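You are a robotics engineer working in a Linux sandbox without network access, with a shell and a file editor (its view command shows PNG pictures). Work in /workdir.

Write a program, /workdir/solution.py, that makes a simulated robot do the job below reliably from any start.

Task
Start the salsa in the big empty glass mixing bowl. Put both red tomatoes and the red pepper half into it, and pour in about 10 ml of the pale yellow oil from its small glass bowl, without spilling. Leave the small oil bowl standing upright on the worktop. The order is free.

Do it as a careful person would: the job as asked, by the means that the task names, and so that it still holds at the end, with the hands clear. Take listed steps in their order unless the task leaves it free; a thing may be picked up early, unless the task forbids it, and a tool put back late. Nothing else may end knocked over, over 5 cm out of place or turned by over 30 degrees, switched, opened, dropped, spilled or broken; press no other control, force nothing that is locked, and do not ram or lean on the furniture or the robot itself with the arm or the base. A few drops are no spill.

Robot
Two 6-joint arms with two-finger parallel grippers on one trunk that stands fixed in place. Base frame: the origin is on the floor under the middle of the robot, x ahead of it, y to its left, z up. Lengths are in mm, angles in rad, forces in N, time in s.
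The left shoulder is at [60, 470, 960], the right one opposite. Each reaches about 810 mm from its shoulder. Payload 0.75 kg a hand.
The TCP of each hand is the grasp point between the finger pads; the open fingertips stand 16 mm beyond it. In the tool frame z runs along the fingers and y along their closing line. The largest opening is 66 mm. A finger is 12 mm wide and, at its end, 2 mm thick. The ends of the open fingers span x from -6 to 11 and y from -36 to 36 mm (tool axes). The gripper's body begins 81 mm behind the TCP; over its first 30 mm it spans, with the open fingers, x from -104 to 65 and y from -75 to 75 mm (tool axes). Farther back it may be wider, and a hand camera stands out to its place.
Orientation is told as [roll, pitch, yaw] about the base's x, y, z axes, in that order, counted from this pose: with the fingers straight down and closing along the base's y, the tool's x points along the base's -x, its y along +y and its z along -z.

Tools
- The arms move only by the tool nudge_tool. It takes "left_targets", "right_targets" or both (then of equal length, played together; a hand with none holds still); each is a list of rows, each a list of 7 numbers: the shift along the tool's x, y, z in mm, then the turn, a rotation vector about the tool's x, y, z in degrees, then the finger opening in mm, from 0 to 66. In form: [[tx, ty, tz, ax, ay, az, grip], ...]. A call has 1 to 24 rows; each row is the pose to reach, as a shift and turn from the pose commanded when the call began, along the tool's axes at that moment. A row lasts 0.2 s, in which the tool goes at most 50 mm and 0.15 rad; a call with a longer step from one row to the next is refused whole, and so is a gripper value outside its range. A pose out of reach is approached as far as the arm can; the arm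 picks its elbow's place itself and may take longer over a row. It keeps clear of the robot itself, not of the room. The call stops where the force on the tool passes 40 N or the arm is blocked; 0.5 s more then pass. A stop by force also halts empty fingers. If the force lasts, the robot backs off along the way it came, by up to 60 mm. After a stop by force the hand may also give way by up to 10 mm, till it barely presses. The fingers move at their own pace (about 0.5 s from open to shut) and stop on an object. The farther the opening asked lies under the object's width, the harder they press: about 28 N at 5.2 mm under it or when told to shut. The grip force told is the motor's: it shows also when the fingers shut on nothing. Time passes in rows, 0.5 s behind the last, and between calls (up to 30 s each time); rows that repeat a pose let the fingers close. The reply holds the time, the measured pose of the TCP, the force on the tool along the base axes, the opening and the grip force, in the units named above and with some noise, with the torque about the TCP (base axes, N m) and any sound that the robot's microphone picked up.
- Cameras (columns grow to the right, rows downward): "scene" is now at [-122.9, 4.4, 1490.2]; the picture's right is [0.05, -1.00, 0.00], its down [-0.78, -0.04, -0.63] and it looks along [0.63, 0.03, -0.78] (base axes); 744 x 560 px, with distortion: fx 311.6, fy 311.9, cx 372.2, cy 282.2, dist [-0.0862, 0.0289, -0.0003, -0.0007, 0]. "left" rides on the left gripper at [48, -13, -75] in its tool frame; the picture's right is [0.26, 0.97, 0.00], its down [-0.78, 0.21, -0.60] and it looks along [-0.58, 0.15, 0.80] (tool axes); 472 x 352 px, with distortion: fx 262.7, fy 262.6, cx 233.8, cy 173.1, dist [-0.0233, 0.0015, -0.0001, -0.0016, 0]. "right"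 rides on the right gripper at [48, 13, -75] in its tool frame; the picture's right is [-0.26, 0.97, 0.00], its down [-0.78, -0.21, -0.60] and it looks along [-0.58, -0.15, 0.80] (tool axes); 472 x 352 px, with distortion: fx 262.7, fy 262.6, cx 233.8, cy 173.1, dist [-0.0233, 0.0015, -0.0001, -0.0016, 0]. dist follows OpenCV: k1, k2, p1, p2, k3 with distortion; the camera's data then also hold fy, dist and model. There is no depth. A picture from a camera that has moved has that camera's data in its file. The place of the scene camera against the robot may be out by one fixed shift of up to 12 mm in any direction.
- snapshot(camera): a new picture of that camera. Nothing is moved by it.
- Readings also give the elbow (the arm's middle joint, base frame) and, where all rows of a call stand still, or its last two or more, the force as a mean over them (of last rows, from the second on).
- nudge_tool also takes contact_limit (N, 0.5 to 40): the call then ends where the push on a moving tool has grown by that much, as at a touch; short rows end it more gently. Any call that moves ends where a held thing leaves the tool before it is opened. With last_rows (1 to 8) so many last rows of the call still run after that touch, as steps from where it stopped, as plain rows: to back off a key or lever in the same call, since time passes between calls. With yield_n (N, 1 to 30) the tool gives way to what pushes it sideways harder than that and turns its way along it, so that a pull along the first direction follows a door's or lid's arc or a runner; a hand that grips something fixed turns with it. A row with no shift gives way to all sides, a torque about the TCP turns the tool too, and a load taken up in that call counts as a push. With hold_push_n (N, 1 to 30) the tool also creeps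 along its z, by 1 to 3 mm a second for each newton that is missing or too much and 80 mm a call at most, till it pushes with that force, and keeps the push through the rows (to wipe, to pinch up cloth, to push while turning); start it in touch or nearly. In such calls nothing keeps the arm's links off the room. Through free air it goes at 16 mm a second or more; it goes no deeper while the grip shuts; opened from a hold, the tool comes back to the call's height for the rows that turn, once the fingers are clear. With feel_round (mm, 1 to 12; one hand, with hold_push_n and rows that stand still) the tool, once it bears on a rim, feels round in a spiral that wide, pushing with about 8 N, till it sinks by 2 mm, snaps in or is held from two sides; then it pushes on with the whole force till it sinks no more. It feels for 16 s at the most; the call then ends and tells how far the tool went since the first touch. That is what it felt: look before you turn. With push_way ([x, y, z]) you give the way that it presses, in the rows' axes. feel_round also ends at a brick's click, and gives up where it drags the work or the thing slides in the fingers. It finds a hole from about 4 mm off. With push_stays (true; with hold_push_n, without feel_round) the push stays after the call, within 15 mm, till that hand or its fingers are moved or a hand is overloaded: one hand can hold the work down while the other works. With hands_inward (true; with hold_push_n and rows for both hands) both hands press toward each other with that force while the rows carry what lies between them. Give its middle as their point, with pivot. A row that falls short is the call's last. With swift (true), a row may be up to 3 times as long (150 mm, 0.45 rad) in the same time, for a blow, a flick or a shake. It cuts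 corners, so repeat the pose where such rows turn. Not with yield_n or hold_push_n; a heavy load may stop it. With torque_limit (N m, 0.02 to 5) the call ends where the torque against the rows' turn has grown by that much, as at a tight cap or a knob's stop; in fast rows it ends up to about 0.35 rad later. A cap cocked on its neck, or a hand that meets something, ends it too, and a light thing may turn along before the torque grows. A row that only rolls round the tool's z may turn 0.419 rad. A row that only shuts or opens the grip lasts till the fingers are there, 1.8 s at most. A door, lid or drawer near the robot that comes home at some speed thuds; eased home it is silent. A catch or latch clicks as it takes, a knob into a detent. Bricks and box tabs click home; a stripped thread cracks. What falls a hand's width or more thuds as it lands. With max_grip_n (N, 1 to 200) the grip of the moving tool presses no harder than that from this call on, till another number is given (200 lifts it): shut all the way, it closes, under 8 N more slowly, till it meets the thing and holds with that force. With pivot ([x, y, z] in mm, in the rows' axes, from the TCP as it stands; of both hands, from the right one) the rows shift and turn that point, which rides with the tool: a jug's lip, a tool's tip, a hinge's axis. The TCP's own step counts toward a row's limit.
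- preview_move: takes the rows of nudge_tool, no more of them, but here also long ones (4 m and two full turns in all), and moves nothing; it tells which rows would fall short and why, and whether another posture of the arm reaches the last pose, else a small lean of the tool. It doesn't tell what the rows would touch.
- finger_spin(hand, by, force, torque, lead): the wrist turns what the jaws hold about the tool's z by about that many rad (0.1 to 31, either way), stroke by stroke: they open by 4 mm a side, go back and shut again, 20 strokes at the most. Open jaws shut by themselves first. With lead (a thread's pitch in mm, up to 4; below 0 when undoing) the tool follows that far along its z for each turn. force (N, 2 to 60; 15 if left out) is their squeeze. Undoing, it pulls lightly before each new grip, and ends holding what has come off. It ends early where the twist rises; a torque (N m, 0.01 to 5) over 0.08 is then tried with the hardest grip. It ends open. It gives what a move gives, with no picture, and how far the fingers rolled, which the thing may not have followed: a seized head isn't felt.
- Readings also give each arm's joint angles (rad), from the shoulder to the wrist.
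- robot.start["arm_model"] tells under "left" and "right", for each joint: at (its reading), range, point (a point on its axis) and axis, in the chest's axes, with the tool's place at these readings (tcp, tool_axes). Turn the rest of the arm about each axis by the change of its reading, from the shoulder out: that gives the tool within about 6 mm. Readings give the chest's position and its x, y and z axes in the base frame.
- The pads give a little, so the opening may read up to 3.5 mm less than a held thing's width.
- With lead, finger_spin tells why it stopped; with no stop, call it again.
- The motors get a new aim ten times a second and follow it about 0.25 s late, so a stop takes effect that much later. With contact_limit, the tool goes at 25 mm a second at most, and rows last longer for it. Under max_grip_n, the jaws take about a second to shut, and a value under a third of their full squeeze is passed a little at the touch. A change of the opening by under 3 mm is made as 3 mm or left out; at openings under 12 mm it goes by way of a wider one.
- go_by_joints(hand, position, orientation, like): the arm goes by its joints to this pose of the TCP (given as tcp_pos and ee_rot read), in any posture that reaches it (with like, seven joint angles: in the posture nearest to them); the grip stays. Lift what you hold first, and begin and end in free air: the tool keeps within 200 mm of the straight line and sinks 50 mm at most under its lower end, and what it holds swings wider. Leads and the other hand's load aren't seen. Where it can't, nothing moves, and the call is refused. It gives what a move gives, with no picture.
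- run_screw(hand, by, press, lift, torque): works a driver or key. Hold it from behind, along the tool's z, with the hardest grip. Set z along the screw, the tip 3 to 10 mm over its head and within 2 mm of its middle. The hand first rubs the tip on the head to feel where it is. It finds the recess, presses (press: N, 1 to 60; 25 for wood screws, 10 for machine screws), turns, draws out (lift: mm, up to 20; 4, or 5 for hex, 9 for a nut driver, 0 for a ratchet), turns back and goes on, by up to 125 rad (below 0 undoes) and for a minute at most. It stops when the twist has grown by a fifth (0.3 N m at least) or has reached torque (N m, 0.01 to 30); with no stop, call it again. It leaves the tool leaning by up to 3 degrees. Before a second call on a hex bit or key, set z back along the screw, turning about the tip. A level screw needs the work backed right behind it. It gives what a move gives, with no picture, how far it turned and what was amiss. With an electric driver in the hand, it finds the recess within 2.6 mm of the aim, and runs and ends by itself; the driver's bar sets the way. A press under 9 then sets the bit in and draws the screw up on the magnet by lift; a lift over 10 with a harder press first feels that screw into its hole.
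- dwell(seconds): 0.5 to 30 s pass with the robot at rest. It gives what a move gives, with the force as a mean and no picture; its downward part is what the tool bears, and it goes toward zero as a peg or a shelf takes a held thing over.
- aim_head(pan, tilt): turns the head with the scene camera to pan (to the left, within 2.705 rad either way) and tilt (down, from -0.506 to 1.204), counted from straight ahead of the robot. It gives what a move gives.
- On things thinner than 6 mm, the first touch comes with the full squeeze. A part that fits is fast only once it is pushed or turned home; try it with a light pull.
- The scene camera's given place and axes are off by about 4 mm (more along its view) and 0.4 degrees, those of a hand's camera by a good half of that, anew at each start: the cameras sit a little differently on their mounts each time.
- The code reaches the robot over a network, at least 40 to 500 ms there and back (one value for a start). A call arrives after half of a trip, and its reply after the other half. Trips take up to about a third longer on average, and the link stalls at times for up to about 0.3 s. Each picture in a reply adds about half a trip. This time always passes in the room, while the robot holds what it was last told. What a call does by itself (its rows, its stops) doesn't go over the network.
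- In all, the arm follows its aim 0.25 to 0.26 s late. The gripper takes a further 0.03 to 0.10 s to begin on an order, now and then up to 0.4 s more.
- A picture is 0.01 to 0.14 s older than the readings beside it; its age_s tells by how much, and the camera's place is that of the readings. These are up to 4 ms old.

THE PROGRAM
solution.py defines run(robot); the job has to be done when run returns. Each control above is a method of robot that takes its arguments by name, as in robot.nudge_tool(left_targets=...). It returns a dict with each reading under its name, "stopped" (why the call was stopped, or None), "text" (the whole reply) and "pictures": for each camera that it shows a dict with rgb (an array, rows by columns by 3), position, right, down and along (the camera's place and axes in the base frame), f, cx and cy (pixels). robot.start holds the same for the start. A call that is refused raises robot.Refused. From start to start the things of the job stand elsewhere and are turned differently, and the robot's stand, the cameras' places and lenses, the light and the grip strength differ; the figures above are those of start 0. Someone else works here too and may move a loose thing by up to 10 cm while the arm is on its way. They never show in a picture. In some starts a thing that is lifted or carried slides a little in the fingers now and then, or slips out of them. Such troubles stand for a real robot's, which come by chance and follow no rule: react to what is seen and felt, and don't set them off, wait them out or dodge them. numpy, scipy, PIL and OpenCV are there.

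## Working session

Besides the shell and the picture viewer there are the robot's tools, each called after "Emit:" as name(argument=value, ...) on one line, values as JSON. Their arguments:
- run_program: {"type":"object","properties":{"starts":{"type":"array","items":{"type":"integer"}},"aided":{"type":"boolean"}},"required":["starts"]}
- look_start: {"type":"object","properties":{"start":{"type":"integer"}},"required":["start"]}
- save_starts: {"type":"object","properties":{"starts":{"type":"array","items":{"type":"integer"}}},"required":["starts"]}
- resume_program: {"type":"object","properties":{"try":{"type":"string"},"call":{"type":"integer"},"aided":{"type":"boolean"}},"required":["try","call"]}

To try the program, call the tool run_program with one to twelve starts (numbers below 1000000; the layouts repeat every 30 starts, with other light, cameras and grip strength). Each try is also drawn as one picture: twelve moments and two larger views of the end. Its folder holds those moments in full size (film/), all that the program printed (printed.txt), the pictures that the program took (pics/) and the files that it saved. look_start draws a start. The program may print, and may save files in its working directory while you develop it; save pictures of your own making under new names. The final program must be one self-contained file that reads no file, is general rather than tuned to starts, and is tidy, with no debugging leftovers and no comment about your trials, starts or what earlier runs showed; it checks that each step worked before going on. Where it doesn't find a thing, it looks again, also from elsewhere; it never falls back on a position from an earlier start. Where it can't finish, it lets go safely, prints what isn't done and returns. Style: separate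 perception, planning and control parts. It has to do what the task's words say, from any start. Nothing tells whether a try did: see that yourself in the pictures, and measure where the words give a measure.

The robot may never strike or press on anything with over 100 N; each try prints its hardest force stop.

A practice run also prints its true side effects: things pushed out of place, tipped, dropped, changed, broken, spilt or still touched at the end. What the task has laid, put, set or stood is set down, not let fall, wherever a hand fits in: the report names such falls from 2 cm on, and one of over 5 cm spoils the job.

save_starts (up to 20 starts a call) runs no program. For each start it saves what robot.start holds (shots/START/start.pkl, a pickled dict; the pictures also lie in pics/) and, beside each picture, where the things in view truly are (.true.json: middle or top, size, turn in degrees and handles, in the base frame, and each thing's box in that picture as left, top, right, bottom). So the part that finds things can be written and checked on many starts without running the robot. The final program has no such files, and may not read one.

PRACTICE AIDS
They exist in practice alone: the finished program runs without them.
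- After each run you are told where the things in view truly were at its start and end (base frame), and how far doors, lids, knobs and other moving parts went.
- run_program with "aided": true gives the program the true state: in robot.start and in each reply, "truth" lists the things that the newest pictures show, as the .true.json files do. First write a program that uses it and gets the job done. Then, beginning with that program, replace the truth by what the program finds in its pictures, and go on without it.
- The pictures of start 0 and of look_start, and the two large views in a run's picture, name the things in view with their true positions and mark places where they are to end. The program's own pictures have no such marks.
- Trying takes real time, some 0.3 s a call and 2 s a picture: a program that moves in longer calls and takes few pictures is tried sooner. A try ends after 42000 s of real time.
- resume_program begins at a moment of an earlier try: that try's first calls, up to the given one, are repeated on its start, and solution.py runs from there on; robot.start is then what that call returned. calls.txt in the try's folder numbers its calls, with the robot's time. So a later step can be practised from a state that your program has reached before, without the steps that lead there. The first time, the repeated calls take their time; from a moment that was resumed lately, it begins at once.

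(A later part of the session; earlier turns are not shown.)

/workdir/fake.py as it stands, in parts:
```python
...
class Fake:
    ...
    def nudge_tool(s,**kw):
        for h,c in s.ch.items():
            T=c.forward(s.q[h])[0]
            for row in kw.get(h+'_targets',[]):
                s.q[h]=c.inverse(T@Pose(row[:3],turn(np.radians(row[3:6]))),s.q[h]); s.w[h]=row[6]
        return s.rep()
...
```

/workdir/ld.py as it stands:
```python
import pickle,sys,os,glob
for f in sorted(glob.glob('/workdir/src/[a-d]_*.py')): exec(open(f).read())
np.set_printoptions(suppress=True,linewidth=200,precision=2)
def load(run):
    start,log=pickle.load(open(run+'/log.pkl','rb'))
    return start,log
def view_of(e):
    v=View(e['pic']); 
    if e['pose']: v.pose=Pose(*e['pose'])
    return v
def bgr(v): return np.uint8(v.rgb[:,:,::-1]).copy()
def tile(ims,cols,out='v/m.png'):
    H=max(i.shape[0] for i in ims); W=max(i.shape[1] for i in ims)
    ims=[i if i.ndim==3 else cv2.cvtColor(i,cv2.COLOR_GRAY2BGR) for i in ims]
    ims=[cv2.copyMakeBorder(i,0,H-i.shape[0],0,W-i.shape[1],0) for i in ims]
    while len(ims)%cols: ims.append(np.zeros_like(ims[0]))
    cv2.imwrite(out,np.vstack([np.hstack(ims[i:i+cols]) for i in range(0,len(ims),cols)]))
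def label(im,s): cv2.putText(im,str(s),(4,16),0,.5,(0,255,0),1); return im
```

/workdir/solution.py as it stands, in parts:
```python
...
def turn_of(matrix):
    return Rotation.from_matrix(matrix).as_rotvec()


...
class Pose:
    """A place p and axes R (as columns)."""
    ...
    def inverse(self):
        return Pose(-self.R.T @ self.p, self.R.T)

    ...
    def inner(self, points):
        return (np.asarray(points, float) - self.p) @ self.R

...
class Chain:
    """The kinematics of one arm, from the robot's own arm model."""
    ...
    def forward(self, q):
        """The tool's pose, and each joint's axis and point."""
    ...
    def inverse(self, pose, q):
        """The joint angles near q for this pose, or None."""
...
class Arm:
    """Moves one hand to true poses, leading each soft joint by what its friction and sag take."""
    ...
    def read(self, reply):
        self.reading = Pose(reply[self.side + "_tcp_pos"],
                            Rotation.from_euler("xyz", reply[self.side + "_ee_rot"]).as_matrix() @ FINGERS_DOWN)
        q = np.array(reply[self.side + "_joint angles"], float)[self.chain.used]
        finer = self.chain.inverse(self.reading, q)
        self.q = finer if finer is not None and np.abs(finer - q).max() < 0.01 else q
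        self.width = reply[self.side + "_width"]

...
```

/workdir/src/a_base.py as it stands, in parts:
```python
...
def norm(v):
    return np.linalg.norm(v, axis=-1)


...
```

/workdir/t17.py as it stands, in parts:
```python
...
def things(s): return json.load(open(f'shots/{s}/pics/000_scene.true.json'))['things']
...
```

```bash
cd /workdir && cat > t27.py <<'E'
from t17 import *
for s in range(30):
    T=things(s); big=np.array([t for t in T if t['name']=='glass mixing bowl'][0]['centre'])
    L,R=np.array([60,470,0]),np.array([60,-470,0])
    d=lambda p,q: norm((np.array(p)-q)[:2])
    line='%2d big (%3.0f,%4.0f) L%3.0f R%3.0f'%(s,big[0],big[1],d(big,L),d(big,R))
    for t in T:
        if t['name'] in('tomato','red pepper half','oil bowl'):
            c=t['centre']; line+=' | %s (%3.0f,%4.0f) L%3.0f R%3.0f B%3.0f'%(t['name'][:3],c[0],c[1],d(c,L),d(c,R),d(c,big))
    print(line)
E
python3 t27.py; python3 - <<'E'
import pickle
st=pickle.load(open('/workdir/shots/0/start.pkl','rb'))
print(st['arm_model']['right'])
E
```

```text
 0 big (402,   9) L574 R589 | tom (459, 216) L473 R794 B215 | tom (545, 285) L519 R897 B311 | red (361,-213) L746 R396 B226 | oil (492,-301) L884 R464 B323
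 1 big (377, -61) L618 R517 | tom (349, 133) L444 R669 B196 | tom (446, 254) L442 R820 B322 | red (274,-291) L791 R279 B252 | oil (431,-250) L810 R431 B197
 2 big (372, -21) L582 R547 | tom (324, 172) L398 R694 B199 | tom (476, 234) L478 R818 B275 | red (299,-269) L777 R312 B259 | oil (421,-372) L916 R374 B354
 3 big (576, -34) L721 R676 | tom (614, 163) L633 R841 B201 | tom (714, 257) L688 R978 B322 | red (527,-253) L861 R515 B224 | oil (652,-276) L952 R623 B254
 4 big (480,   0) L630 R630 | tom (392, 236) L406 R780 B252 | tom (542, 262) L525 R876 B269 | red (420,-161) L726 R474 B172 | oil (476,-303) L878 R448 B303
 5 big (418,   0) L591 R591 | tom (475, 325) L440 R897 B330 | tom (525, 227) L525 R838 B251 | red (440,-326) L882 R406 B327 | oil (486,-213) L805 R498 B224
 6 big (430,-100) L680 R523 | tom (297, 207) L354 R717 B335 | tom (499, 140) L549 R752 B250 | red (283,-405) L903 R232 B339 | oil (397,-274) L817 R390 B177
 7 big (392,  88) L506 R649 | tom (452, 299) L428 R863 B219 | tom (522, 306) L490 R903 B254 | red (426,-119) L693 R507 B210 | oil (377,-296) L829 R362 B384
 8 big (407,  55) L541 R629 | tom (399, 215) L424 R764 B160 | tom (461, 306) L433 R873 B257 | red (418,-155) L720 R477 B210 | oil (413,-314) L860 R386 B369
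 9 big (477, -29) L650 R607 | tom (494, 138) L546 R747 B168 | tom (520, 217) L525 R827 B250 | red (464,-214) L794 R478 B185 | oil (577,-301) L928 R544 B290
10 big (460, -30) L640 R595 | tom (421, 200) L451 R761 B233 | tom (544, 203) L553 R829 B248 | red (415,-296) L844 R395 B270 | oil (520,-236) L843 R516 B215
11 big (370,  -8) L570 R556 | tom (427, 276) L415 R831 B290 | tom (458, 185) L490 R766 B212 | red (311,-309) L818 R298 B307 | oil (469,-217) L800 R481 B231
12 big (368, -11) L571 R553 | tom (370, 192) L416 R731 B203 | tom (497, 160) L536 R767 B214 | red (320,-302) L815 R310 B295 | oil (474,-184) L774 R503 B203
13 big (430,-100) L680 R523 | tom (314,  58) L484 R586 B196 | tom (487,  58) L593 R679 B168 | red (352,-326) L848 R326 B239 | oil (462,-347) L911 R420 B249
14 big (422,   2) L592 R595 | tom (425, 197) L456 R760 B195 | tom (541, 265) L523 R878 B289 | red (433,-373) L922 R385 B375 | oil (406,-238) L788 R417 B241
15 big (414, -88) L661 R521 | tom (443, 127) L514 R709 B217 | tom (543, 137) L587 R776 B259 | red (419,-389) L931 R368 B301 | oil (532,-426) L1013 R474 B358
16 big (435,-115) L695 R516 | tom (507, 205) L520 R810 B328 | tom (474,  48) L591 R663 B168 | red (506,-295) L886 R479 B193 | oil (447,-420) L970 R390 B305
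17 big (430, -50) L638 R560 | tom (473, 218) L484 R802 B271 | tom (401, 137) L477 R696 B189 | red (374,-326) L856 R345 B282 | oil (466,-220) L801 R477 B174
18 big (410,  13) L576 R596 | tom (317, 238) L346 R753 B243 | tom (482, 209) L496 R799 B209 | red (340,-271) L792 R344 B292 | oil (493,-316) L897 R460 B339
19 big (453,  12) L604 R622 | tom (487, 254) L479 R841 B244 | tom (548, 184) L566 R816 B196 | red (465,-177) L763 R500 B189 | oil (500,-317) L902 R466 B332
20 big (526, -58) L704 R622 | tom (589, 298) L556 R933 B362 | tom (515, 214) L522 R822 B272 | red (489,-313) L893 R457 B258 | oil (600,-308) L947 R564 B261
21 big (402, -84) L651 R516 | tom (391, 223) L413 R768 B307 | tom (475, 291) L452 R867 B382 | red (299,-340) L845 R272 B276 | oil (429,-375) L922 R381 B292
22 big (470,-126) L723 R535 | tom (407, 131) L485 R694 B265 | tom (527, 128) L579 R759 B260 | red (382,-322) L855 R354 B215 | oil (559,-322) L936 R520 B215
23 big (455, -35) L641 R588 | tom (510, 280) L488 R875 B320 | tom (496, 133) L551 R744 B173 | red (411,-297) L843 R391 B266 | oil (553,-266) L886 R534 B251
24 big (423, -19) L609 R579 | tom (342, 261) L351 R784 B291 | tom (545, 191) L560 R820 B243 | red (366,-269) L800 R366 B256 | oil (501,-309) L895 R469 B300
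25 big (511, -16) L663 R640 | tom (491, 203) L507 R799 B220 | tom (649, 317) L609 R983 B360 | red (455,-247) L819 R454 B238 | oil (593,-230) L880 R585 B229
26 big (494,  -7) L645 R635 | tom (452, 254) L448 R823 B264 | tom (552, 197) L563 R829 B212 | red (451,-300) L864 R426 B296 | oil (614,-215) L881 R610 B240
27 big (413, -58) L635 R543 | tom (470, 243) L469 R822 B306 | tom (547, 240) L539 R861 B327 | red (347,-274) L797 R348 B226 | oil (481,-354) L925 R437 B304
28 big (412, -38) L618 R557 | tom (382, 246) L392 R785 B286 | tom (477, 215) L489 R802 B261 | red (339,-320) L838 R317 B291 | oil (481,-351) L923 R437 B321
29 big (332,  60) L492 R596 | tom (346, 271) L348 R794 B211 | tom (470, 217) L482 R800 B209 | red (346,-219) L746 R381 B279 | oil (454,-116) L706 R530 B214
{'at': [1.0383, 0.28135, 0.0, 0.67806, -0.0007, 2.19074, 1.03707], 'range': [[-3.05433, 3.05433], [-1.81514, 1.22173], [0.0, 0.0], [0.03491, 3.10669], [-3.05433, 3.05433], [-1.8326, 2.19911], [-3.05433, 3.05433]], 'point': [[60.0, -470.0, -48.1], [60.0, -470.0, 0.0], [60.0, -470.0, 0.0], [131.3, -348.9, 271.7], [214.5, -207.8, 386.5], [256.0, -137.3, 443.8], [255.6, -138.1, 339.1]], 'axis': [[0.0, 0.0, 1.0], [-0.8616, 0.5076, 0.0], [0.0, 0.0, 0.0], [-0.8616, 0.5076, 0.0], [0.4157, 0.7055, 0.5739], [-0.8614, 0.508, -0.0005], [-0.0039, -0.0077, -1.0]], 'slides': [False, False, False, False, False, False, False], 'tcp': [255.3, -138.8, 244.1], 'tool_axes': [[-1.0, 0.0, 0.0031], [0.0, 1.0, -0.0077], [-0.0031, -0.0077, -1.0]]}
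```

```bash
cd /workdir && grep -v "stops so far" runs/016_start3/printed.txt | cut -c1-190 | head -150
```

```text
[3] look r True upd [-1.9  4.2  3.5] [3.7 2.4 1.7] scale 1.0004+-0.0116
[4] look l True upd [-6.7 -9.1 -4. ] [-0.  -2.4  3.2] scale 0.9948+-0.0116
   survey True bowl [560. -32.] oil [ 642. -272.] [('pep', 517, -246), ('tom', 603, 160), ('tom', 701, 253)]
[6 10s] go look_at r [ 610. -297. 1042.] lean 0.42 calls 1 err [2.9 1.4 1.4] [-0.1 -0.6  0.1] w 66.1 F 4
[7] look r True upd [-1.1 -7.1  0.7] [-0.7  0.  -0. ] scale 0.9880+-0.0033
   survey True bowl [560. -32.] oil [ 640. -268.] [('pep', 524, -247), ('tom', 603, 160), ('tom', 701, 253)]
   measure_oil [ 643.4  -271.66] 28.66 ml share 0.98
[9 12s] go look_at r [ 612. -295. 1042.] lean 0.42 calls 1 err [-2.4 -0.3 -1. ] [-0.   0.7  0.1] w 66.1 F 32
[10] look r True upd [ 1.2 -0.1 -0.3] [-0.   0.   0.1] scale 0.9879+-0.0031
   survey True bowl [560. -32.] oil [ 640. -268.] [('pep', 525, -248), ('tom', 602, 160), ('tom', 701, 253)]
   measure_oil [ 643.44 -271.97] 27.80 ml share 0.98
   pouring_tilt 41.92178351578292
[13 22s] go pinch_oil_bowl r [ 584. -253. 1037.] lean 0.30 calls 2 err [ 1.6 -0.1  0.2] [-0.2  0.2  0.1] w 22.4 F 15
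[17 28s] go pinch_oil_bowl r [ 598. -246.  976.] lean 0.30 calls 4 err [-0.1 -0.3  0. ] [-0.   0.1 -0.1] w 22.4 F 5
[18] look r True upd [0.7 0.4 2.1] [ 0.2 -0.2  0.1] scale 0.9865+-0.0030
   measure_oil [ 642.32 -272.02] 28.78 ml share 0.70
[21 34s] go pinch_oil_bowl r [ 609. -251.  938.] lean 0.30 calls 3 err [-0.3 -0.3 -0.7] [-0.1  0.1 -0.1] w 22.4 F 25
[22] look r True upd [-0.4 -1.3  1. ] [-0.   0.1  0.1] scale 0.9863+-0.0030
   measure_oil [ 641.96 -272.19] 29.15 ml share 0.50
[23] grip 0 200.0 -> 2.7 32.6
[24 38s] go tip_oil_bowl r [ 609. -251.  950.] lean 0.30 calls 1 err [-1.2  1.5  1.6] [ 0.4  0.4 -0.1] w 2.7 F 24
[25 40s] go tip_oil_bowl r [ 579. -266. 1056.] lean 0.30 calls 1 err [  0.8   3.8 -11. ] [-0.1  1.1  0.5] w 2.7 F 13
[26] look r True upd [ 0.8 -0.7 -0.8] [-0.  0. -0.] scale 0.9855+-0.0029
   survey True bowl [560. -32.] oil [ 643. -272.] [('pep', 528, -243), ('tom', 603, 160), ('tom', 701, 253)]
  [28] STOP stopped in row 4 (right hand): the force on the tool passed its limit at 40 N (the readings are from after the stop); the commanded pose is now the measured one
  [28] TEXT stopped in row 4 (right hand): the force on the tool passed its limit at 40 N (the readings are from after the stop); the commanded pose is now the measured one
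[29 45s] go put_down r [ 580. -265. 1056.] lean 0.30 calls 1 err [ 0.6 -2.1  2.5] [-0.  -0.4 -0.4] w 2.7 F 17
[30] look r True upd [-0.3 -0.6  0.3] [-0.1  0.1 -0.1] scale 0.9855+-0.0029
[33 52s] go put_down r [ 609. -251.  950.] lean 0.30 calls 3 err [ 0.9 -0.8 -1.2] [-0.  -0.  -0.1] w 2.7 F 26
[34 54s] go put_down r [ 609. -251.  938.] lean 0.30 calls 1 err [-1.   1.  -0.1] [-0. -0. -0.] w 2.7 F 38
[35] grip 22 None -> 21.7 0.1
[36 58s] go put_down r [ 585. -252. 1037.] lean 0.30 calls 1 err [-0.6 -0.2  5.2] [ 0.2 -0.4  0.2] w 21.7 F 13
Trying again: the right arm was stopped: stopped in row 4 (right hand): the force on the tool passed its limit at 40 N (the readings are from after the stop); the commanded pose is now the m
[37 62s] go park r [ 300. -470. 1160.] lean 0.00 calls 1 err [-5.  0.  2.] [ 0.4 -1.6 -0. ] w 65.7 F 16
   survey True bowl [560. -32.] oil [ 642. -270.] [('pep', 517, -246), ('tom', 603, 160), ('tom', 701, 253)]
[39 67s] go look_at r [ 611. -293. 1042.] lean 0.42 calls 1 err [-0.9 -1.1 -0.9] [-0.4  0.3 -0.2] w 65.7 F 30
[40] look r True upd [ 0.2 -0.9  0.2] [ 0.   0.1 -0. ] scale 0.9851+-0.0028
   survey True bowl [560. -32.] oil [ 642. -266.] [('pep', 525, -248), ('tom', 603, 160), ('tom', 701, 253)]
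   measure_oil [ 643.32 -271.01] 28.22 ml share 1.00
[42 70s] go look_at r [ 612. -294. 1042.] lean 0.42 calls 1 err [0.1 1.  0. ] [ 0.1 -0.2  0. ] w 65.7 F 32
[43] look r True upd [1.2 0.  0.4] [-0. -0. -0.] scale 0.9851+-0.0028
   survey True bowl [560. -32.] oil [ 640. -266.] [('pep', 525, -248), ('tom', 602, 160), ('tom', 701, 253)]
   measure_oil [ 643.05 -271.15] 27.97 ml share 0.97
   pouring_tilt 41.92178351578292
[46 80s] go pinch_oil_bowl r [ 584. -252. 1037.] lean 0.30 calls 2 err [ 0.2 -0.4  0. ] [-0.4  0.3 -0.4] w 21.7 F 38
[49 84s] go pinch_oil_bowl r [ 598. -245.  976.] lean 0.30 calls 3 err [-0.5  0.3 -0. ] [-0.2  0.2  0.1] w 21.7 F 16
[50] look r True upd [ 0.8 -0.4  0.8] [ 0.  -0.  -0.1] scale 0.9846+-0.0028
   measure_oil [ 641.84 -271.16] 29.08 ml share 0.68
[55 92s] go pinch_oil_bowl r [ 608. -250.  938.] lean 0.30 calls 5 err [-1.4 -0.8 -4.5] [-0.4  0.6  0.1] w 21.7 F 8
[56] look r True upd [-0.9 -1.6  0.6] [ 0.1  0.  -0. ] scale 0.9845+-0.0028
   measure_oil [ 641.29 -271.14] 29.51 ml share 0.46
[57] grip 0 200.0 -> 2.7 33.3
[58 96s] go tip_oil_bowl r [ 608. -250.  950.] lean 0.30 calls 1 err [-1.5  1.  -3.1] [-0.   0.4 -0.1] w 2.7 F 36
[59 100s] go tip_oil_bowl r [ 579. -265. 1056.] lean 0.30 calls 1 err [ 0.7  0.9 -3.2] [-0.3  0.   0. ] w 2.7 F 12
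[60] look r True upd [ 0.4 -0.2 -0.6] [-0.1  0.1 -0. ] scale 0.9839+-0.0027
   survey True bowl [560. -32.] oil [ 643. -271.] [('pep', 528, -242), ('tom', 603, 160), ('tom', 701, 253)]
  [62] STOP stopped in row 3 (right hand): the force on the tool passed its limit at 40 N (the readings are from after the stop); the commanded pose is now the measured one
  [62] TEXT stopped in row 3 (right hand): the force on the tool passed its limit at 40 N (the readings are from after the stop); the commanded pose is now the measured one
[63 104s] go put_down r [ 580. -264. 1053.] lean 0.30 calls 1 err [-0.9 -0.4  2.9] [ 0.4 -0.3  0.1] w 2.7 F 38
[64] look r True upd [-0.2 -0.6  0.2] [-0.1  0.1 -0.1] scale 0.9839+-0.0027
[68 112s] go put_down r [ 606. -252.  947.] lean 0.30 calls 4 err [0.1 0.3 1.2] [0.1 0.3 0.1] w 2.7 F 34
[73 120s] go put_down r [ 606. -252.  935.] lean 0.30 calls 5 err [-2.3 -0.4  0.3] [-0.3  0.6 -0. ] w 2.7 F 8
[74] grip 22 None -> 21.7 0.1
[75 125s] go put_down r [ 583. -251. 1037.] lean 0.30 calls 1 err [ 2.2 -0.1  2.9] [ 0.  -0.7  0. ] w 21.7 F 20
Trying again: the right arm was stopped: stopped in row 3 (right hand): the force on the tool passed its limit at 40 N (the readings are from after the stop); the commanded pose is now the m
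  [76] STOP stopped in row 3 (right hand): the force on the tool passed its limit at 40 N (the readings are from after the stop); the commanded pose is now the measured one
  [76] TEXT stopped in row 3 (right hand): the force on the tool passed its limit at 40 N (the readings are from after the stop); the commanded pose is now the measured one
  [77] STOP stopped in row 3 (right hand): the force on the tool passed its limit at 40 N (the readings are from after the stop); the commanded pose is now the measured one
  [77] TEXT stopped in row 3 (right hand): the force on the tool passed its limit at 40 N (the readings are from after the stop); the commanded pose is now the measured one
[78 131s] go park r [ 300. -470. 1160.] lean 0.00 calls 1 err [-3.7 -0.3 -0.4] [ 0.1 -1.8  0.5] w 65.7 F 16
   survey True bowl [560. -32.] oil [ 636. -272.] [('pep', 517, -246), ('tom', 603, 160), ('tom', 701, 253)]
[80 137s] go look_at r [ 605. -295. 1042.] lean 0.42 calls 1 err [-1.5  3.1 -4.9] [-0.2  0.8 -0. ] w 65.7 F 28
[81] look r True upd [ 0.6 -0.6  0.9] [ 0.1 -0.1  0. ] scale 0.9837+-0.0027
   survey True bowl [560. -32.] oil [ 636. -268.] [('pep', 525, -248), ('tom', 602, 160), ('tom', 701, 253)]
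   measure_oil [ 638.92 -272.76] 28.34 ml share 0.97
[83 140s] go look_at r [ 608. -296. 1042.] lean 0.42 calls 1 err [-2.1  2.1 -1.2] [-0.1  0.5  0.1] w 65.7 F 32
[84] look r True upd [ 1.1 -0.2  1. ] [0.1 0.  0.1] scale 0.9837+-0.0027
   survey True bowl [560. -32.] oil [ 636. -268.] [('pep', 525, -248), ('tom', 603, 160), ('tom', 701, 253)]
   measure_oil [ 638.6  -272.94] 28.33 ml share 0.92
   pouring_tilt 41.92178351578292
[87 150s] go pinch_oil_bowl r [ 584. -252. 1037.] lean 0.30 calls 2 err [ 0.   0.5 -0.1] [-0.2  0.1  0. ] w 22.0 F 38
[90 155s] go pinch_oil_bowl r [ 593. -247.  976.] lean 0.30 calls 3 err [ 0.1 -0.4  1.1] [-0.   0.1  0.1] w 22.0 F 24
[91] look r True upd [ 0.3 -0.4  1. ] [ 0.1  0.1 -0. ] scale 0.9834+-0.0026
   measure_oil [ 637.39 -272.81] 29.32 ml share 0.68
[94 162s] go pinch_oil_bowl r [ 604. -252.  938.] lean 0.30 calls 3 err [ 0.5 -0.3  0.7] [ 0.1 -0.2  0.1] w 22.0 F 7
[95] look r True upd [-0.2 -1.3  0.4] [ 0.1  0.  -0.1] scale 0.9833+-0.0026
   measure_oil [ 637.2  -273.13] 29.17 ml share 0.48
[96] grip 0 200.0 -> 2.3 32.9
[97 166s] go tip_oil_bowl r [ 604. -252.  950.] lean 0.30 calls 1 err [-1.1 -0.8 -5.4] [-0.1  0.6 -0. ] w 2.3 F 34
[98 169s] go tip_oil_bowl r [ 579. -264. 1056.] lean 0.30 calls 1 err [-0.1  1.5 -3.7] [-0.1  0.2  0. ] w 2.3 F 14
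[99] look r True upd [ 0.2 -0.2 -0.5] [-0.1  0.1 -0.1] scale 0.9830+-0.0026
   survey True bowl [560. -32.] oil [ 639. -273.] [('pep', 528, -242), ('tom', 603, 160), ('tom', 701, 253)]
  [101] STOP stopped in row 4 (right hand): the force on the tool passed its limit at 40 N (the readings are from after the stop); the commanded pose is now the measured one
  [101] TEXT stopped in row 4 (right hand): the force on the tool passed its limit at 40 N (the readings are from after the stop); the commanded pose is now the measured one
[102 173s] go put_down r [ 581. -264. 1057.] lean 0.30 calls 1 err [-0.9 -2.2  4.6] [ 0.  -0.1 -0.3] w 2.3 F 39
[103] look r True upd [ 0.  -0.7 -0.1] [-0.  0.  0.] scale 0.9830+-0.0026
  [104] STOP stopped in row 4 (right hand): the force on the tool passed its limit at 40 N (the readings are from after the stop); the commanded pose is now the measured one
  [104] TEXT stopped in row 4 (right hand): the force on the tool passed its limit at 40 N (the readings are from after the stop); the commanded pose is now the measured one
Trying again: the right arm was stopped: stopped in row 4 (right hand): the force on the tool passed its limit at 40 N (the readings are from after the stop); the commanded pose is now the m
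[105 177s] go park r [ 580. -267. 1061.] lean 0.30 calls 1 err [-0.1 -0.6  5.9] [ 0.2 -0.3  0.1] w 2.3 F 37
  [106] STOP stopped in row 3 (right hand): the force on the tool passed its limit at 40 N (the readings are from after the stop); the commanded pose is now the measured one
  [106] TEXT heard: thud
  [106] TEXT stopped in row 3 (right hand): the force on the tool passed its limit at 40 N (the readings are from after the stop); the commanded pose is now the measured one
  [107] STOP stopped in row 3 (right hand): the force on the tool passed its limit at 40 N (the readings are from after the stop); the commanded pose is now the measured one
  [107] TEXT stopped in row 3 (right hand): the force on the tool passed its limit at 40 N (the readings are from after the stop); the commanded pose is now the measured one
[108 182s] go park r [ 300. -470. 1160.] lean 0.00 calls 1 err [-2.3  1.4  0.6] [ 0.4 -1.8  0.2] w 66.1 F 17
   survey True bowl [560. -32.] oil [ 612. -280.] [('pep', 517, -246), ('tom', 603, 160), ('tom', 701, 253)]
[110 188s] go look_at r [ 591. -292. 1040.] lean 0.30 calls 1 err [ 2.1 -0.5 -4.1] [-0.2  0.4 -0.1] w 66.1 F 28
[111] look r True upd [ 0.2 -1.4  0.1] [ 0.  -0.   0.1] scale 0.9828+-0.0026
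   survey True bowl [560. -32.] oil [ 618. -282.] [('pep', 525, -248), ('tom', 603, 160), ('tom', 701, 253)]
   measure_oil [ 618.96 -282.95] 12.45 ml share 0.97
[113 191s] go look_at r [ 598. -295. 1040.] lean 0.30 calls 1 err [-2.3  0.   0.6] [-0.1  0.2  0.2] w 66.1 F 35
[114] look r True upd [ 0.8 -0.1  0.7] [-0. -0.  0.] scale 0.9827+-0.0026
   survey True bowl [560. -32.] oil [ 618. -282.] [('pep', 525, -248), ('tom', 603, 160), ('tom', 701, 253)]
   measure_oil [ 618.72 -283.24] 12.33 ml share 1.00
[116 197s] go park r [ 300. -470. 1160.] lean 0.00 calls 1 err [-1.3 -0.1 -1.1] [ 0.1 -0.3 -0.5] w 66.1 F 16
   survey True bowl [560. -32.] oil [ 612. -280.] [('pep', 517, -246), ('tom', 603, 160), ('tom', 701, 253)]
   bowl_contents (np.float64(0.0), [])
   release fall 24
[119 203s] go look_at l [ 577.  189. 1042.] lean 0.42 calls 1 err [ 1.5 -1.8 -1.7] [ 0.1 -0.   0.1] w 66.1 F 30
[120] look l True upd [-8.8 -3.6 -1.3] [-0.1  0.5  0.3] scale 0.9883+-0.0032
   survey True bowl [560. -32.] oil [ 612. -280.] [('tom', 604, 161), ('pep', 516, -246), ('tom', 701, 253)]
[123 211s] go take_vegetable l [ 584.  172. 1036.] lean 0.42 calls 2 err [ 2.1  0.8 -1.4] [ 0.2 -0.1  0.3] w 66.1 F 15
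[126 216s] go take_vegetable l [588. 170. 977.] lean 0.42 calls 3 err [-1.3  0.  -0.2] [0.2 0.3 0.2] w 66.1 F 8
[127] look l True upd [0.8 0.2 0.7] [-0.  -0.2 -0.1] scale 0.9878+-0.0029
   vegetable_shift [ 1. -1.  0.]
[132 224s] go take_vegetable l [608. 159. 929.] lean 0.42 calls 5 err [0.6 0.9 0.4] [-0.1  0.1  0.2] w 66.1 F 18
[133] look l True upd [-0.1 -0.1  0.7] [-0.1  0.  -0. ] scale 0.9878+-0.0028
   vegetable_shift [0. 0. 0.]
[134] grip 0 4.0 -> 47.1 5.1
[135 230s] go lay_in_bowl l [ 580.  174. 1048.] lean 0.42 calls 1 err [-0.6 -1.5 -2.1] [ 0.1  0.4 -0.3] w 47.1 F 9
[136] look l True upd [-0.9  0.3  0.1] [-0.1 -0.  -0.1] scale 0.9876+-0.0028
   survey True bowl [560. -32.] oil [ 612. -280.] [('pep', 516, -246), ('tom', 701, 253)]
   release fall 43
[138 235s] go lay_in_bowl l [ 572.  -34. 1049.] lean 1.00 calls 1 err [ 0.3  1.2 -5.7] [ 0.7  0.4 -0.2] w 47.1 F 32
[139] look l True upd [ 0.3 -0.5  1.7] [-0.1 -0.1 -0. ] scale 0.9879+-0.0027
   survey True bowl [562. -32.] oil [ 612. -280.] [('pep', 516, -246), ('tom', 701, 253)]
[141 238s] go lay_in_bowl l [ 580.  -42. 1015.] lean 1.00 calls 1 err [ 0.  -0.3  2.1] [-0.2 -0.4 -0.1] w 47.1 F 7
[142] look l True upd [ 2.2 -0.4 -1. ] [-0.   0.1  0.1] scale 0.9890+-0.0026
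   survey True bowl [562. -30.] oil [ 612. -280.] [('pep', 516, -246), ('tom', 701, 253)]
[144 242s] go lay_in_bowl l [588. -49. 980.] lean 1.00 calls 1 err [ 0.2  0.2 -1.3] [0.1 0.2 0.1] w 47.1 F 20
[145] grip 61 None -> 61.2 0.1
[146 246s] go lay_in_bowl l [ 572.  -34. 1045.] lean 0.99 calls 1 err [1.  0.5 3.7] [-0.5 -0.4  0.2] w 61.2 F 29
[147 251s] go park l [ 300.  470. 1160.] lean 0.00 calls 1 err [-6.4 -0.8  8.2] [-0.1 -2.3 -0.2] w 66.1 F 14
   survey True bowl [560. -32.] oil [ 612. -280.] [('pep', 517, -246), ('tom', 701, 253)]
   bowl_contents (np.float64(2728.0), [array([ 30., -26.])])
   survey True bowl [560. -32.] oil [ 612. -280.] [('pep', 517, -246), ('tom', 701, 253)]
   bowl_contents (np.float64(2728.0), [array([ 32., -28.])])
   release None
[153 260s] go look_at l [ 645.  260. 1045.] lean 0.54 calls 2 err [  1.5  -0.2 -12.6] [ 0.3  1.5 -0.1] w 66.1 F 30
```

```bash
cd /workdir && cat > ex8.py <<'E'
def run(robot):
    np.set_printoptions(suppress=True, precision=2, linewidth=200)
    data=[]
    for side in ('right','left'):
        arm=Arm(robot,side); ch=arm.chain
        arm.aim=ch.forward(arm.q)[0]
        def move(q1,tag,n=None):
            q0=ch.inverse(arm.aim,arm.q); n=n or int(np.abs(q1-q0).max()/0.05)+3
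            aims=[ch.forward(q0+(q1-q0)*t)[0] for t in np.linspace(0,1,n+1)[1:]]
            aims+=aims[-1:]; rep=None
            for first in range(0,len(aims),24):
                part=aims[first:first+24]
                rows=[[*map(float, arm.aim.inner(a.p)), *map(float, np.degrees(turn_of(arm.aim.R.T @ a.R))),66.] for a in part]
                rep=robot.nudge_tool(**{side+'_targets':rows}); arm.read(rep)
                arm.aim=arm.reading if rep['stopped'] else part[-1]
                if rep['stopped']: break
            T,ax,pt=ch.forward(arm.q); F=np.array(rep[side+'_contact_force']); M=np.array(rep[side+'_wrist_torque'])
            tau=np.cross(ax,T.p-pt)@F/1000+ax@M
            print(side[0],tag,'q2 %.2f'%arm.q[2],'spare %3.0f'%(ch.reach-norm(pt[4]-ch.shoulder)),'|F| %4.1f'%norm(F),F.round(),'tau',tau,'miss',((q1-arm.q)*1000).round(),'STOP '+rep['stopped'][:20] if rep['stopped'] else '')
        az=(0.3 if side=='right' else -0.3)
        for q2 in (1.4,0.95,0.7,0.55):
            base=np.array([az,0.95-q2/2,q2,0,1.2,0.])
            move(base,'base ')
            for s1,s2 in ((1,1),(-1,-1),(-1,1),(1,-1)):
                base=base+0.06*np.array([0,s1,s2,0,0,0]); move(base,'%+d %+d'%(s1,s2))
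        move(np.array([az,0,1.4,0,1.6,0.]),'home')
E
cat src/[a-e]_*.py ex8.py > solution.py; python3 - <<'E'
from ld import *
st=pickle.load(open('shots/3/start.pkl','rb'))
ch=Chain(st['arm_model']['right'],Pose([0,0,960],np.eye(3)))
for q2 in (1.4,.95,.7,.55):
    T=ch.forward(np.array([.3,.95-q2/2,q2,0,1.2,0]))[0]; print(T.p,T.R[:,2])
E
```

```text
[ 526.61 -325.67 1020.94] [ 0.28  0.09 -0.96]
[ 619.47 -296.94 1069.53] [ 0.47  0.15 -0.87]
[ 659.12 -284.68 1094.28] [ 0.57  0.18 -0.8 ]
[ 678.46 -278.7  1108.15] [ 0.63  0.19 -0.75]
```

```bash
cd /workdir && sed -i 's/0.95-q2\/2/0.72-q2\/2/' ex8.py && cat src/[a-e]_*.py ex8.py > solution.py && python3 -m py_compile solution.py
```

```text
(no output)
```

Emit:
run_program(starts=[3,8,22])

```text
start 3: the program ran to its end; ended at 88 s after 42 calls; force stops 1, the hardest at 40 N; side effects: none; picture: runs/024_start3/film.png
truly, at the start (base frame, mm): tomato middle [614.0, 163.0, 923.0]; glass mixing bowl middle [576.0, -34.0, 949.0], turned 177.0 degrees; tomato middle [714.0, 257.0, 921.0]; red pepper half middle [527.0, -253.0, 916.0], turned -63.0 degrees; oil bowl middle [652.0, -276.0, 919.0], turned 51.0 degrees; speckled worktop top [890.0, 50.0, 900.0], turned -90.0 degrees
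truly, at the end (base frame, mm): tomato middle [614.0, 163.0, 923.0]; glass mixing bowl middle [576.0, -34.0, 949.0], turned 177.0 degrees; tomato middle [714.0, 257.0, 921.0]; red pepper half middle [527.0, -253.0, 916.0], turned -63.0 degrees; oil bowl middle [652.0, -276.0, 919.0], turned 51.0 degrees; speckled worktop top [890.0, 50.0, 900.0], turned -90.0 degrees; teaspoon middle [610.0, 750.0, 907.0], turned -82.0 degrees; pastry brush middle [690.0, 770.0, 906.0], turned -75.0 degrees
truly, parts that move: top worktop unit drawer slides from 0 (shut) to 475 (open) mm: 0 at the start, 0 to 0 on the way, 0 at the end
0.01 -0.58  0.  ] miss [-1.  5. 10. -2. -9. -0.] 
l -1 -1 q2 1.40 spare 106 |F|  9.8 [  1.  -0. -10.] tau [ 0.15  4.27  3.27 -0.    0.34  0.03] miss [ -1. -36.   3.  -4. -10.   2.] 
l -1 +1 q2 1.45 spare 115 |F| 17.9 [16.  5.  6.] tau [ 0.05 -0.29 -4.94  0.04 -3.7   0.01] miss [ -0. -32.  14.  -4.  -8.   2.] 
l +1 -1 q2 1.40 spare 107 |F| 16.7 [-14.  -4.  -9.] tau [0.12 1.84 5.51 0.08 3.54 0.01] miss [  1.   3.  -4.  -5. -11.   3.] 
l base  q2 0.95 spare  43 |F| 23.4 [-19.  -6. -13.] tau [-0.14  2.85  6.56 -0.11  5.11 -0.01] miss [  2.   0.  -1.  -5. -16.   6.] 
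l +1 +1 q2 1.00 spare  49 |F|  7.5 [2. 0. 7.] tau [ 0.02 -3.26 -2.65  0.01 -0.67 -0.01] miss [ 3.  3.  6. -4. -7.  5.] 
l -1 -1 q2 0.95 spare  42 |F|  8.5 [ 0.  0. -8.] tau [-0.04  4.42  3.22 -0.12  0.81 -0.04] miss [  1. -40.   1.  -2.  -7.   4.] 
l -1 +1 q2 1.00 spare  48 |F| 24.5 [20.  6. 12.] tau [ 0.05 -1.79 -6.25 -0.04 -5.04 -0.01] miss [  1. -35.  10.  -4.  -4.   4.] 
l +1 -1 q2 0.95 spare  43 |F| 23.9 [-19.  -5. -14.] tau [-0.24  2.93  6.52 -0.14  4.8  -0.01] miss [ 2.  2. -4. -5. -9.  5.] 
l base  q2 0.69 spare  19 |F| 29.0 [-22.  -7. -17.] tau [ 0.2   3.48  6.73 -0.03  5.67 -0.02] miss [  2.  -3.   5.  -4. -17.   5.] 
l +1 +1 q2 0.73 spare  22 |F|  6.9 [2. 1. 7.] tau [-0.24 -3.47 -2.8  -0.11 -1.22 -0.02] miss [  2.  -7.  27.  -4. -17.   5.] 
l -1 -1 q2 0.69 spare  18 |F|  9.2 [ 1. -0. -9.] tau [ 0.32  5.3   3.52 -0.    0.98 -0.03] miss [  2. -46.  11.  -4. -14.   4.] 
l -1 +1 q2 0.74 spare  22 |F| 30.4 [25.  7. 15.] tau [ 0.24 -2.01 -6.48  0.02 -6.1  -0.03] miss [  2. -43.  21.  -8. -11.   6.] 
l +1 -1 q2 0.68 spare  18 |F| 31.8 [-24.  -8. -20.] tau [ 0.25  4.09  7.28 -0.    5.85 -0.02] miss [  2.  -9.  19.  -8. -18.   5.] 
l base  q2 0.53 spare   8 |F| 29.7 [-23.  -6. -18.] tau [-0.76  3.88  6.26 -0.18  5.69  0.01] miss [  1. -12.  25.   2. -26.  -2.] 
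l +1 +1 q2 0.58 spare  11 |F|  3.8 [-0. -0.  4.] tau [ 0.12 -2.42 -1.54 -0.06 -0.47 -0.06] miss [  0.  -8.  27.   3. -17.  -3.] 
l -1 -1 q2 0.54 spare   9 |F| 15.3 [14.  5.  5.] tau [-0.35  1.27 -1.19 -0.06 -2.13 -0.  ] miss [ -0. -44.   9.   4. -12.  -3.] 
l -1 +1 q2 0.58 spare  11 |F| 27.8 [23.  8. 13.] tau [-0.28 -1.3  -4.98 -0.1  -5.47 -0.06] miss [ -1. -49.  26.   4.  -9.  -4.] 
l +1 -1 q2 0.53 spare   8 |F| 29.5 [-24.  -7. -16.] tau [-0.37  2.79  5.68 -0.11  5.64 -0.02] miss [ -1. -12.  24.   4. -23.  -4.] 
l home q2 1.39 spare 105 |F| 18.1 [16.  6.  6.] tau [-0.2  -0.43 -5.06 -0.07 -3.96 -0.03] miss [  0. -27.   8.   0.   0.  -3.]

start 8: the program ran to its end; ended at 92 s after 42 calls; force stops 0; side effects: none; picture: runs/024_start8/film.png
truly, at the start (base frame, mm): tomato middle [399.0, 215.0, 923.0]; glass mixing bowl middle [407.0, 55.0, 949.0], turned 90.0 degrees; tomato middle [461.0, 306.0, 921.0]; red pepper half middle [418.0, -155.0, 916.0], turned -61.0 degrees; oil bowl middle [413.0, -314.0, 919.0], turned 74.0 degrees; speckled worktop top [690.0, 0.0, 900.0], turned -90.0 degrees; teaspoon middle [410.0, 700.0, 907.0], turned -82.0 degrees; pastry brush middle [490.0, 720.0, 906.0], turned -75.0 degrees; kitchen scale middle [490.0, -720.0, 909.0], turned -86.0 degrees; kitchen scale tare button middle [408.0, -781.0, 919.0], slid to -0.0 (shut 0.0, open 2.0)
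truly, at the end (base frame, mm): tomato middle [399.0, 215.0, 923.0]; glass mixing bowl middle [407.0, 55.0, 949.0], turned 90.0 degrees; tomato middle [461.0, 306.0, 921.0]; red pepper half middle [418.0, -155.0, 916.0], turned -61.0 degrees; oil bowl middle [413.0, -314.0, 919.0], turned 74.0 degrees; speckled worktop top [690.0, 0.0, 900.0], turned -90.0 degrees; teaspoon middle [410.0, 700.0, 907.0], turned -82.0 degrees; pastry brush middle [490.0, 720.0, 906.0], turned -75.0 degrees; pepper bowl middle [637.0, -158.0, 937.0], turned -90.0 degrees; stock cube middle [629.0, -94.0, 923.0], turned -90.0 degrees; top worktop unit drawer middle [498.0, 800.0, 771.0], slid to 0.0 (shut 0.0, open 475.0); paprika bowl middle [696.0, -93.0, 937.0], turned -90.0 degrees; kitchen scale middle [490.0, -720.0, 909.0], turned -86.0 degrees; tongs middle [688.0, 873.0, 915.0], turned -10.0 degrees
truly, parts that move: kitchen scale tare button slides from 0 (shut) to 2 (open) mm: -0 at the start, -0 to -0 on the way, -0 at the end; top worktop unit drawer slides from 0 (shut) to 475 (open) mm: 0 at the start, 0 to 0 on the way, 0 at the end
tau [-0.21 -2.68 -2.37  0.07 -0.52  0.07] miss [ 0.  4.  8. -4. -2. -1.] 
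l -1 -1 q2 1.41 spare 108 |F|  6.8 [ 3.  0. -6.] tau [ 0.32  3.47  2.21  0.06  0.27 -0.01] miss [  2. -31. -10.  -8.  -3.   2.] 
l -1 +1 q2 1.45 spare 116 |F| 19.6 [16.  6.  9.] tau [-0.44 -1.   -5.68 -0.08 -3.6   0.03] miss [  3. -30.   7.  -7.  -5.   2.] 
l +1 -1 q2 1.41 spare 108 |F| 17.1 [-14.  -4.  -9.] tau [-0.13  1.52  5.37  0.    3.47  0.01] miss [ 3.  5. -9. -7. -3.  3.] 
l base  q2 0.95 spare  43 |F| 25.5 [-20.  -6. -15.] tau [-0.26  3.11  6.73 -0.09  4.7  -0.03] miss [ 1. -1. -0. -3. -7. -1.] 
l +1 +1 q2 1.00 spare  49 |F|  6.5 [ 2. -0.  6.] tau [ 0.33 -2.97 -2.61  0.01 -1.   -0.01] miss [ 1.  4.  8. -2. -3. -1.] 
l -1 -1 q2 0.95 spare  42 |F|  9.1 [ 1. -0. -9.] tau [ 0.19  4.85  3.37 -0.01  0.72 -0.01] miss [  2. -41.   0.  -6.  -5.   0.] 
l -1 +1 q2 0.99 spare  48 |F| 26.8 [23.  6. 13.] tau [ 0.71 -1.34 -6.34  0.23 -5.22 -0.02] miss [  3. -40.  16.  -7.  -8.  -0.] 
l +1 -1 q2 0.95 spare  43 |F| 24.2 [-19.  -7. -14.] tau [ 0.46  2.7   6.33  0.1   4.58 -0.01] miss [ 3. -1. -2. -7. -5. -0.] 
l base  q2 0.70 spare  19 |F| 30.3 [-23.  -7. -18.] tau [-0.04  3.63  6.85  0.09  5.51  0.05] miss [ 1. -1.  0. -1. -6. -3.] 
l +1 +1 q2 0.73 spare  22 |F|  3.4 [-1. -1.  3.] tau [ 0.57 -2.49 -1.58  0.08 -0.59 -0.07] miss [  1.  -7.  26.   0. -14.  -2.] 
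l -1 -1 q2 0.69 spare  18 |F|  9.0 [-0.  0. -9.] tau [-0.21  4.89  3.33 -0.16  0.93 -0.06] miss [  1. -48.  11.  -1. -14.  -3.] 
l -1 +1 q2 0.74 spare  22 |F| 29.1 [24.  7. 15.] tau [ 0.21 -2.16 -6.13  0.03 -5.41  0.01] miss [  2. -45.  20.  -1. -16.  -2.] 
l +1 -1 q2 0.69 spare  19 |F| 30.7 [-23.  -7. -19.] tau [-0.31  4.09  7.13 -0.18  5.61 -0.03] miss [  2.  -5.   7.  -3. -10.  -1.] 
l base  q2 0.54 spare   9 |F| 11.1 [-10.  -2.  -5.] tau [-0.44  0.55  2.05 -0.12  2.42  0.  ] miss [  2.  -6.  10.  -1. -14.  -3.] 
l +1 +1 q2 0.60 spare  12 |F|  9.4 [4. 2. 8.] tau [-0.48 -3.66 -3.06 -0.22 -1.43 -0.03] miss [ 1.  2. 10. -0. -8. -3.] 
l -1 -1 q2 0.55 spare   9 |F| 13.1 [12.  4.  2.] tau [-0.1   2.25 -0.38 -0.05 -1.77 -0.03] miss [  2. -40.   2.  -3.  -8.  -1.] 
l -1 +1 q2 0.60 spare  12 |F| 35.8 [28. 10. 20.] tau [-0.9  -2.77 -6.69 -0.32 -6.33 -0.03] miss [  2. -43.  14.  -4. -10.  -1.] 
l +1 -1 q2 0.54 spare   9 |F| 29.5 [-22.  -8. -18.] tau [ 0.35  3.55  6.    0.05  5.35 -0.01] miss [ 2. -4.  6. -1. -7. -3.] 
l home q2 1.39 spare 105 |F| 18.8 [17.  6.  5.] tau [-0.35  0.23 -4.81 -0.32 -4.1  -0.01] miss [  4. -24.   6.  -4.   4.   1.]

start 22: the program ran to its end; ended at 87 s after 42 calls; force stops 0; side effects: none; picture: runs/024_start22/film.png
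truly, at the start (base frame, mm): tomato middle [407.0, 131.0, 923.0]; glass mixing bowl middle [470.0, -126.0, 949.0], turned 168.0 degrees; tomato middle [527.0, 128.0, 921.0]; red pepper half middle [382.0, -322.0, 916.0], turned -29.0 degrees; oil bowl middle [559.0, -322.0, 919.0], turned 122.0 degrees; speckled worktop top [790.0, -150.0, 900.0], turned -90.0 degrees; teaspoon middle [510.0, 550.0, 907.0], turned -82.0 degrees; pastry brush middle [590.0, 570.0, 906.0], turned -75.0 degrees
truly, at the end (base frame, mm): tomato middle [407.0, 131.0, 923.0]; glass mixing bowl middle [470.0, -126.0, 949.0], turned 168.0 degrees; tomato middle [527.0, 128.0, 921.0]; red pepper half middle [382.0, -322.0, 916.0], turned -29.0 degrees; oil bowl middle [559.0, -322.0, 919.0], turned 122.0 degrees; speckled worktop top [790.0, -150.0, 900.0], turned -90.0 degrees; teaspoon middle [510.0, 550.0, 907.0], turned -82.0 degrees; pastry brush middle [590.0, 570.0, 906.0], turned -75.0 degrees; pepper bowl middle [737.0, -308.0, 937.0], turned -90.0 degrees; stock cube middle [729.0, -245.0, 923.0], turned -90.0 degrees; top worktop unit drawer middle [598.0, 650.0, 771.0], slid to 0.0 (shut 0.0, open 475.0); paprika bowl middle [796.0, -243.0, 937.0], turned -90.0 degrees; tongs middle [789.0, 723.0, 915.0], turned -10.0 degrees; wooden spoon middle [700.0, 840.0, 908.0], turned 5.0 degrees; chopping board middle [798.0, -200.0, 909.0], turned -78.0 degrees
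truly, parts that move: top worktop unit drawer slides from 0 (shut) to 475 (open) mm: 0 at the start, 0 to 0 on the way, 0 at the end
5  0.14 -0.52  0.02] miss [-1.  3.  7. -5. -2.  2.] 
l -1 -1 q2 1.41 spare 108 |F|  6.4 [ 2. -0. -6.] tau [ 0.42  3.05  2.16  0.1   0.29 -0.01] miss [  1. -29. -10.  -6.  -2.   4.] 
l -1 +1 q2 1.45 spare 116 |F| 16.5 [15.  4.  6.] tau [-0.01 -0.19 -4.56 -0.04 -3.49  0.01] miss [  3. -27.   5.  -8.  -2.   6.] 
l +1 -1 q2 1.41 spare 109 |F| 15.2 [-13.  -4.  -7.] tau [-0.06  0.92  4.51 -0.03  3.01  0.02] miss [  3.   6. -12.  -7.  -1.   6.] 
l base  q2 0.96 spare  44 |F| 20.4 [-16.  -6. -11.] tau [ 0.31  2.43  5.63  0.01  4.27 -0.01] miss [  3.   6. -12. -10.  -4.   5.] 
l +1 +1 q2 1.00 spare  49 |F|  3.0 [-3. -1.  1.] tau [-0.08 -1.4  -0.5  -0.11  0.   -0.04] miss [ 4.  0.  6. -8. -4.  6.] 
l -1 -1 q2 0.95 spare  42 |F| 20.0 [17.  6.  9.] tau [-0.48 -0.46 -4.12 -0.08 -3.46  0.04] miss [  3. -33.   1.  -5.  -7.   5.] 
l -1 +1 q2 0.99 spare  47 |F| 20.3 [18.  6.  7.] tau [-0.34  0.09 -4.29 -0.15 -4.23 -0.02] miss [  4. -40.  17.  -7.  -8.   6.] 
l +1 -1 q2 0.95 spare  43 |F| 21.7 [-17.  -5. -13.] tau [ 0.11  2.73  5.95  0.    4.34 -0.03] miss [ 3.  0. -3. -5. -9.  5.] 
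l base  q2 0.69 spare  19 |F| 24.6 [-19.  -7. -14.] tau [ 0.43  3.15  6.    0.06  5.19 -0.05] miss [  4.  -2.   5.  -6. -16.   5.] 
l +1 +1 q2 0.74 spare  22 |F|  7.8 [4. 1. 7.] tau [ 0.26 -3.22 -2.87  0.09 -1.38 -0.01] miss [  3.  -5.  19.  -6. -12.   4.] 
l -1 -1 q2 0.69 spare  19 |F| 30.3 [25.  9. 15.] tau [-0.41 -1.49 -5.61 -0.11 -5.28 -0.02] miss [  1. -38.   7.  -2.  -7.   4.] 
l -1 +1 q2 0.76 spare  24 |F| 29.9 [24.  7. 16.] tau [ 0.31 -2.21 -6.3  -0.02 -5.38 -0.03] miss [  1. -33.  -2.  -3.   1.   4.] 
l +1 -1 q2 0.70 spare  19 |F| 28.1 [-21.  -9. -17.] tau [ 1.11  3.08  6.17  0.22  5.04 -0.06] miss [ 2. -3.  2. -6. -3.  4.] 
l base  q2 0.52 spare   8 |F| 29.5 [-22.  -7. -18.] tau [ 0.06  3.65  5.92 -0.08  5.27 -0.03] miss [  2. -15.  26.  -6. -17.   4.] 
l +1 +1 q2 0.59 spare  12 |F| 27.1 [-22.  -7. -14.] tau [ 0.03  2.87  5.45 -0.    4.81 -0.01] miss [  2. -11.  18.  -5. -11.   2.] 
l -1 -1 q2 0.53 spare   8 |F| 27.3 [23.  6. 13.] tau [ 0.77 -1.32 -4.36  0.21 -4.69 -0.02] miss [  1. -46.  21.  -5. -18.   2.] 
l -1 +1 q2 0.59 spare  12 |F| 33.7 [27.  8. 18.] tau [ 0.18 -2.64 -6.36 -0.02 -6.08 -0.04] miss [  3. -43.  16.  -6. -12.   3.] 
l +1 -1 q2 0.51 spare   8 |F| 29.2 [-22.  -8. -18.] tau [0.38 3.33 5.64 0.09 5.16 0.03] miss [  3. -20.  37.  -6. -25.   3.] 
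l home q2 1.39 spare 106 |F| 16.0 [14.  4.  6.] tau [ 0.04 -0.53 -4.56 -0.05 -3.48 -0.01] miss [  2. -25.   5.  -3.   4.   3.]
```

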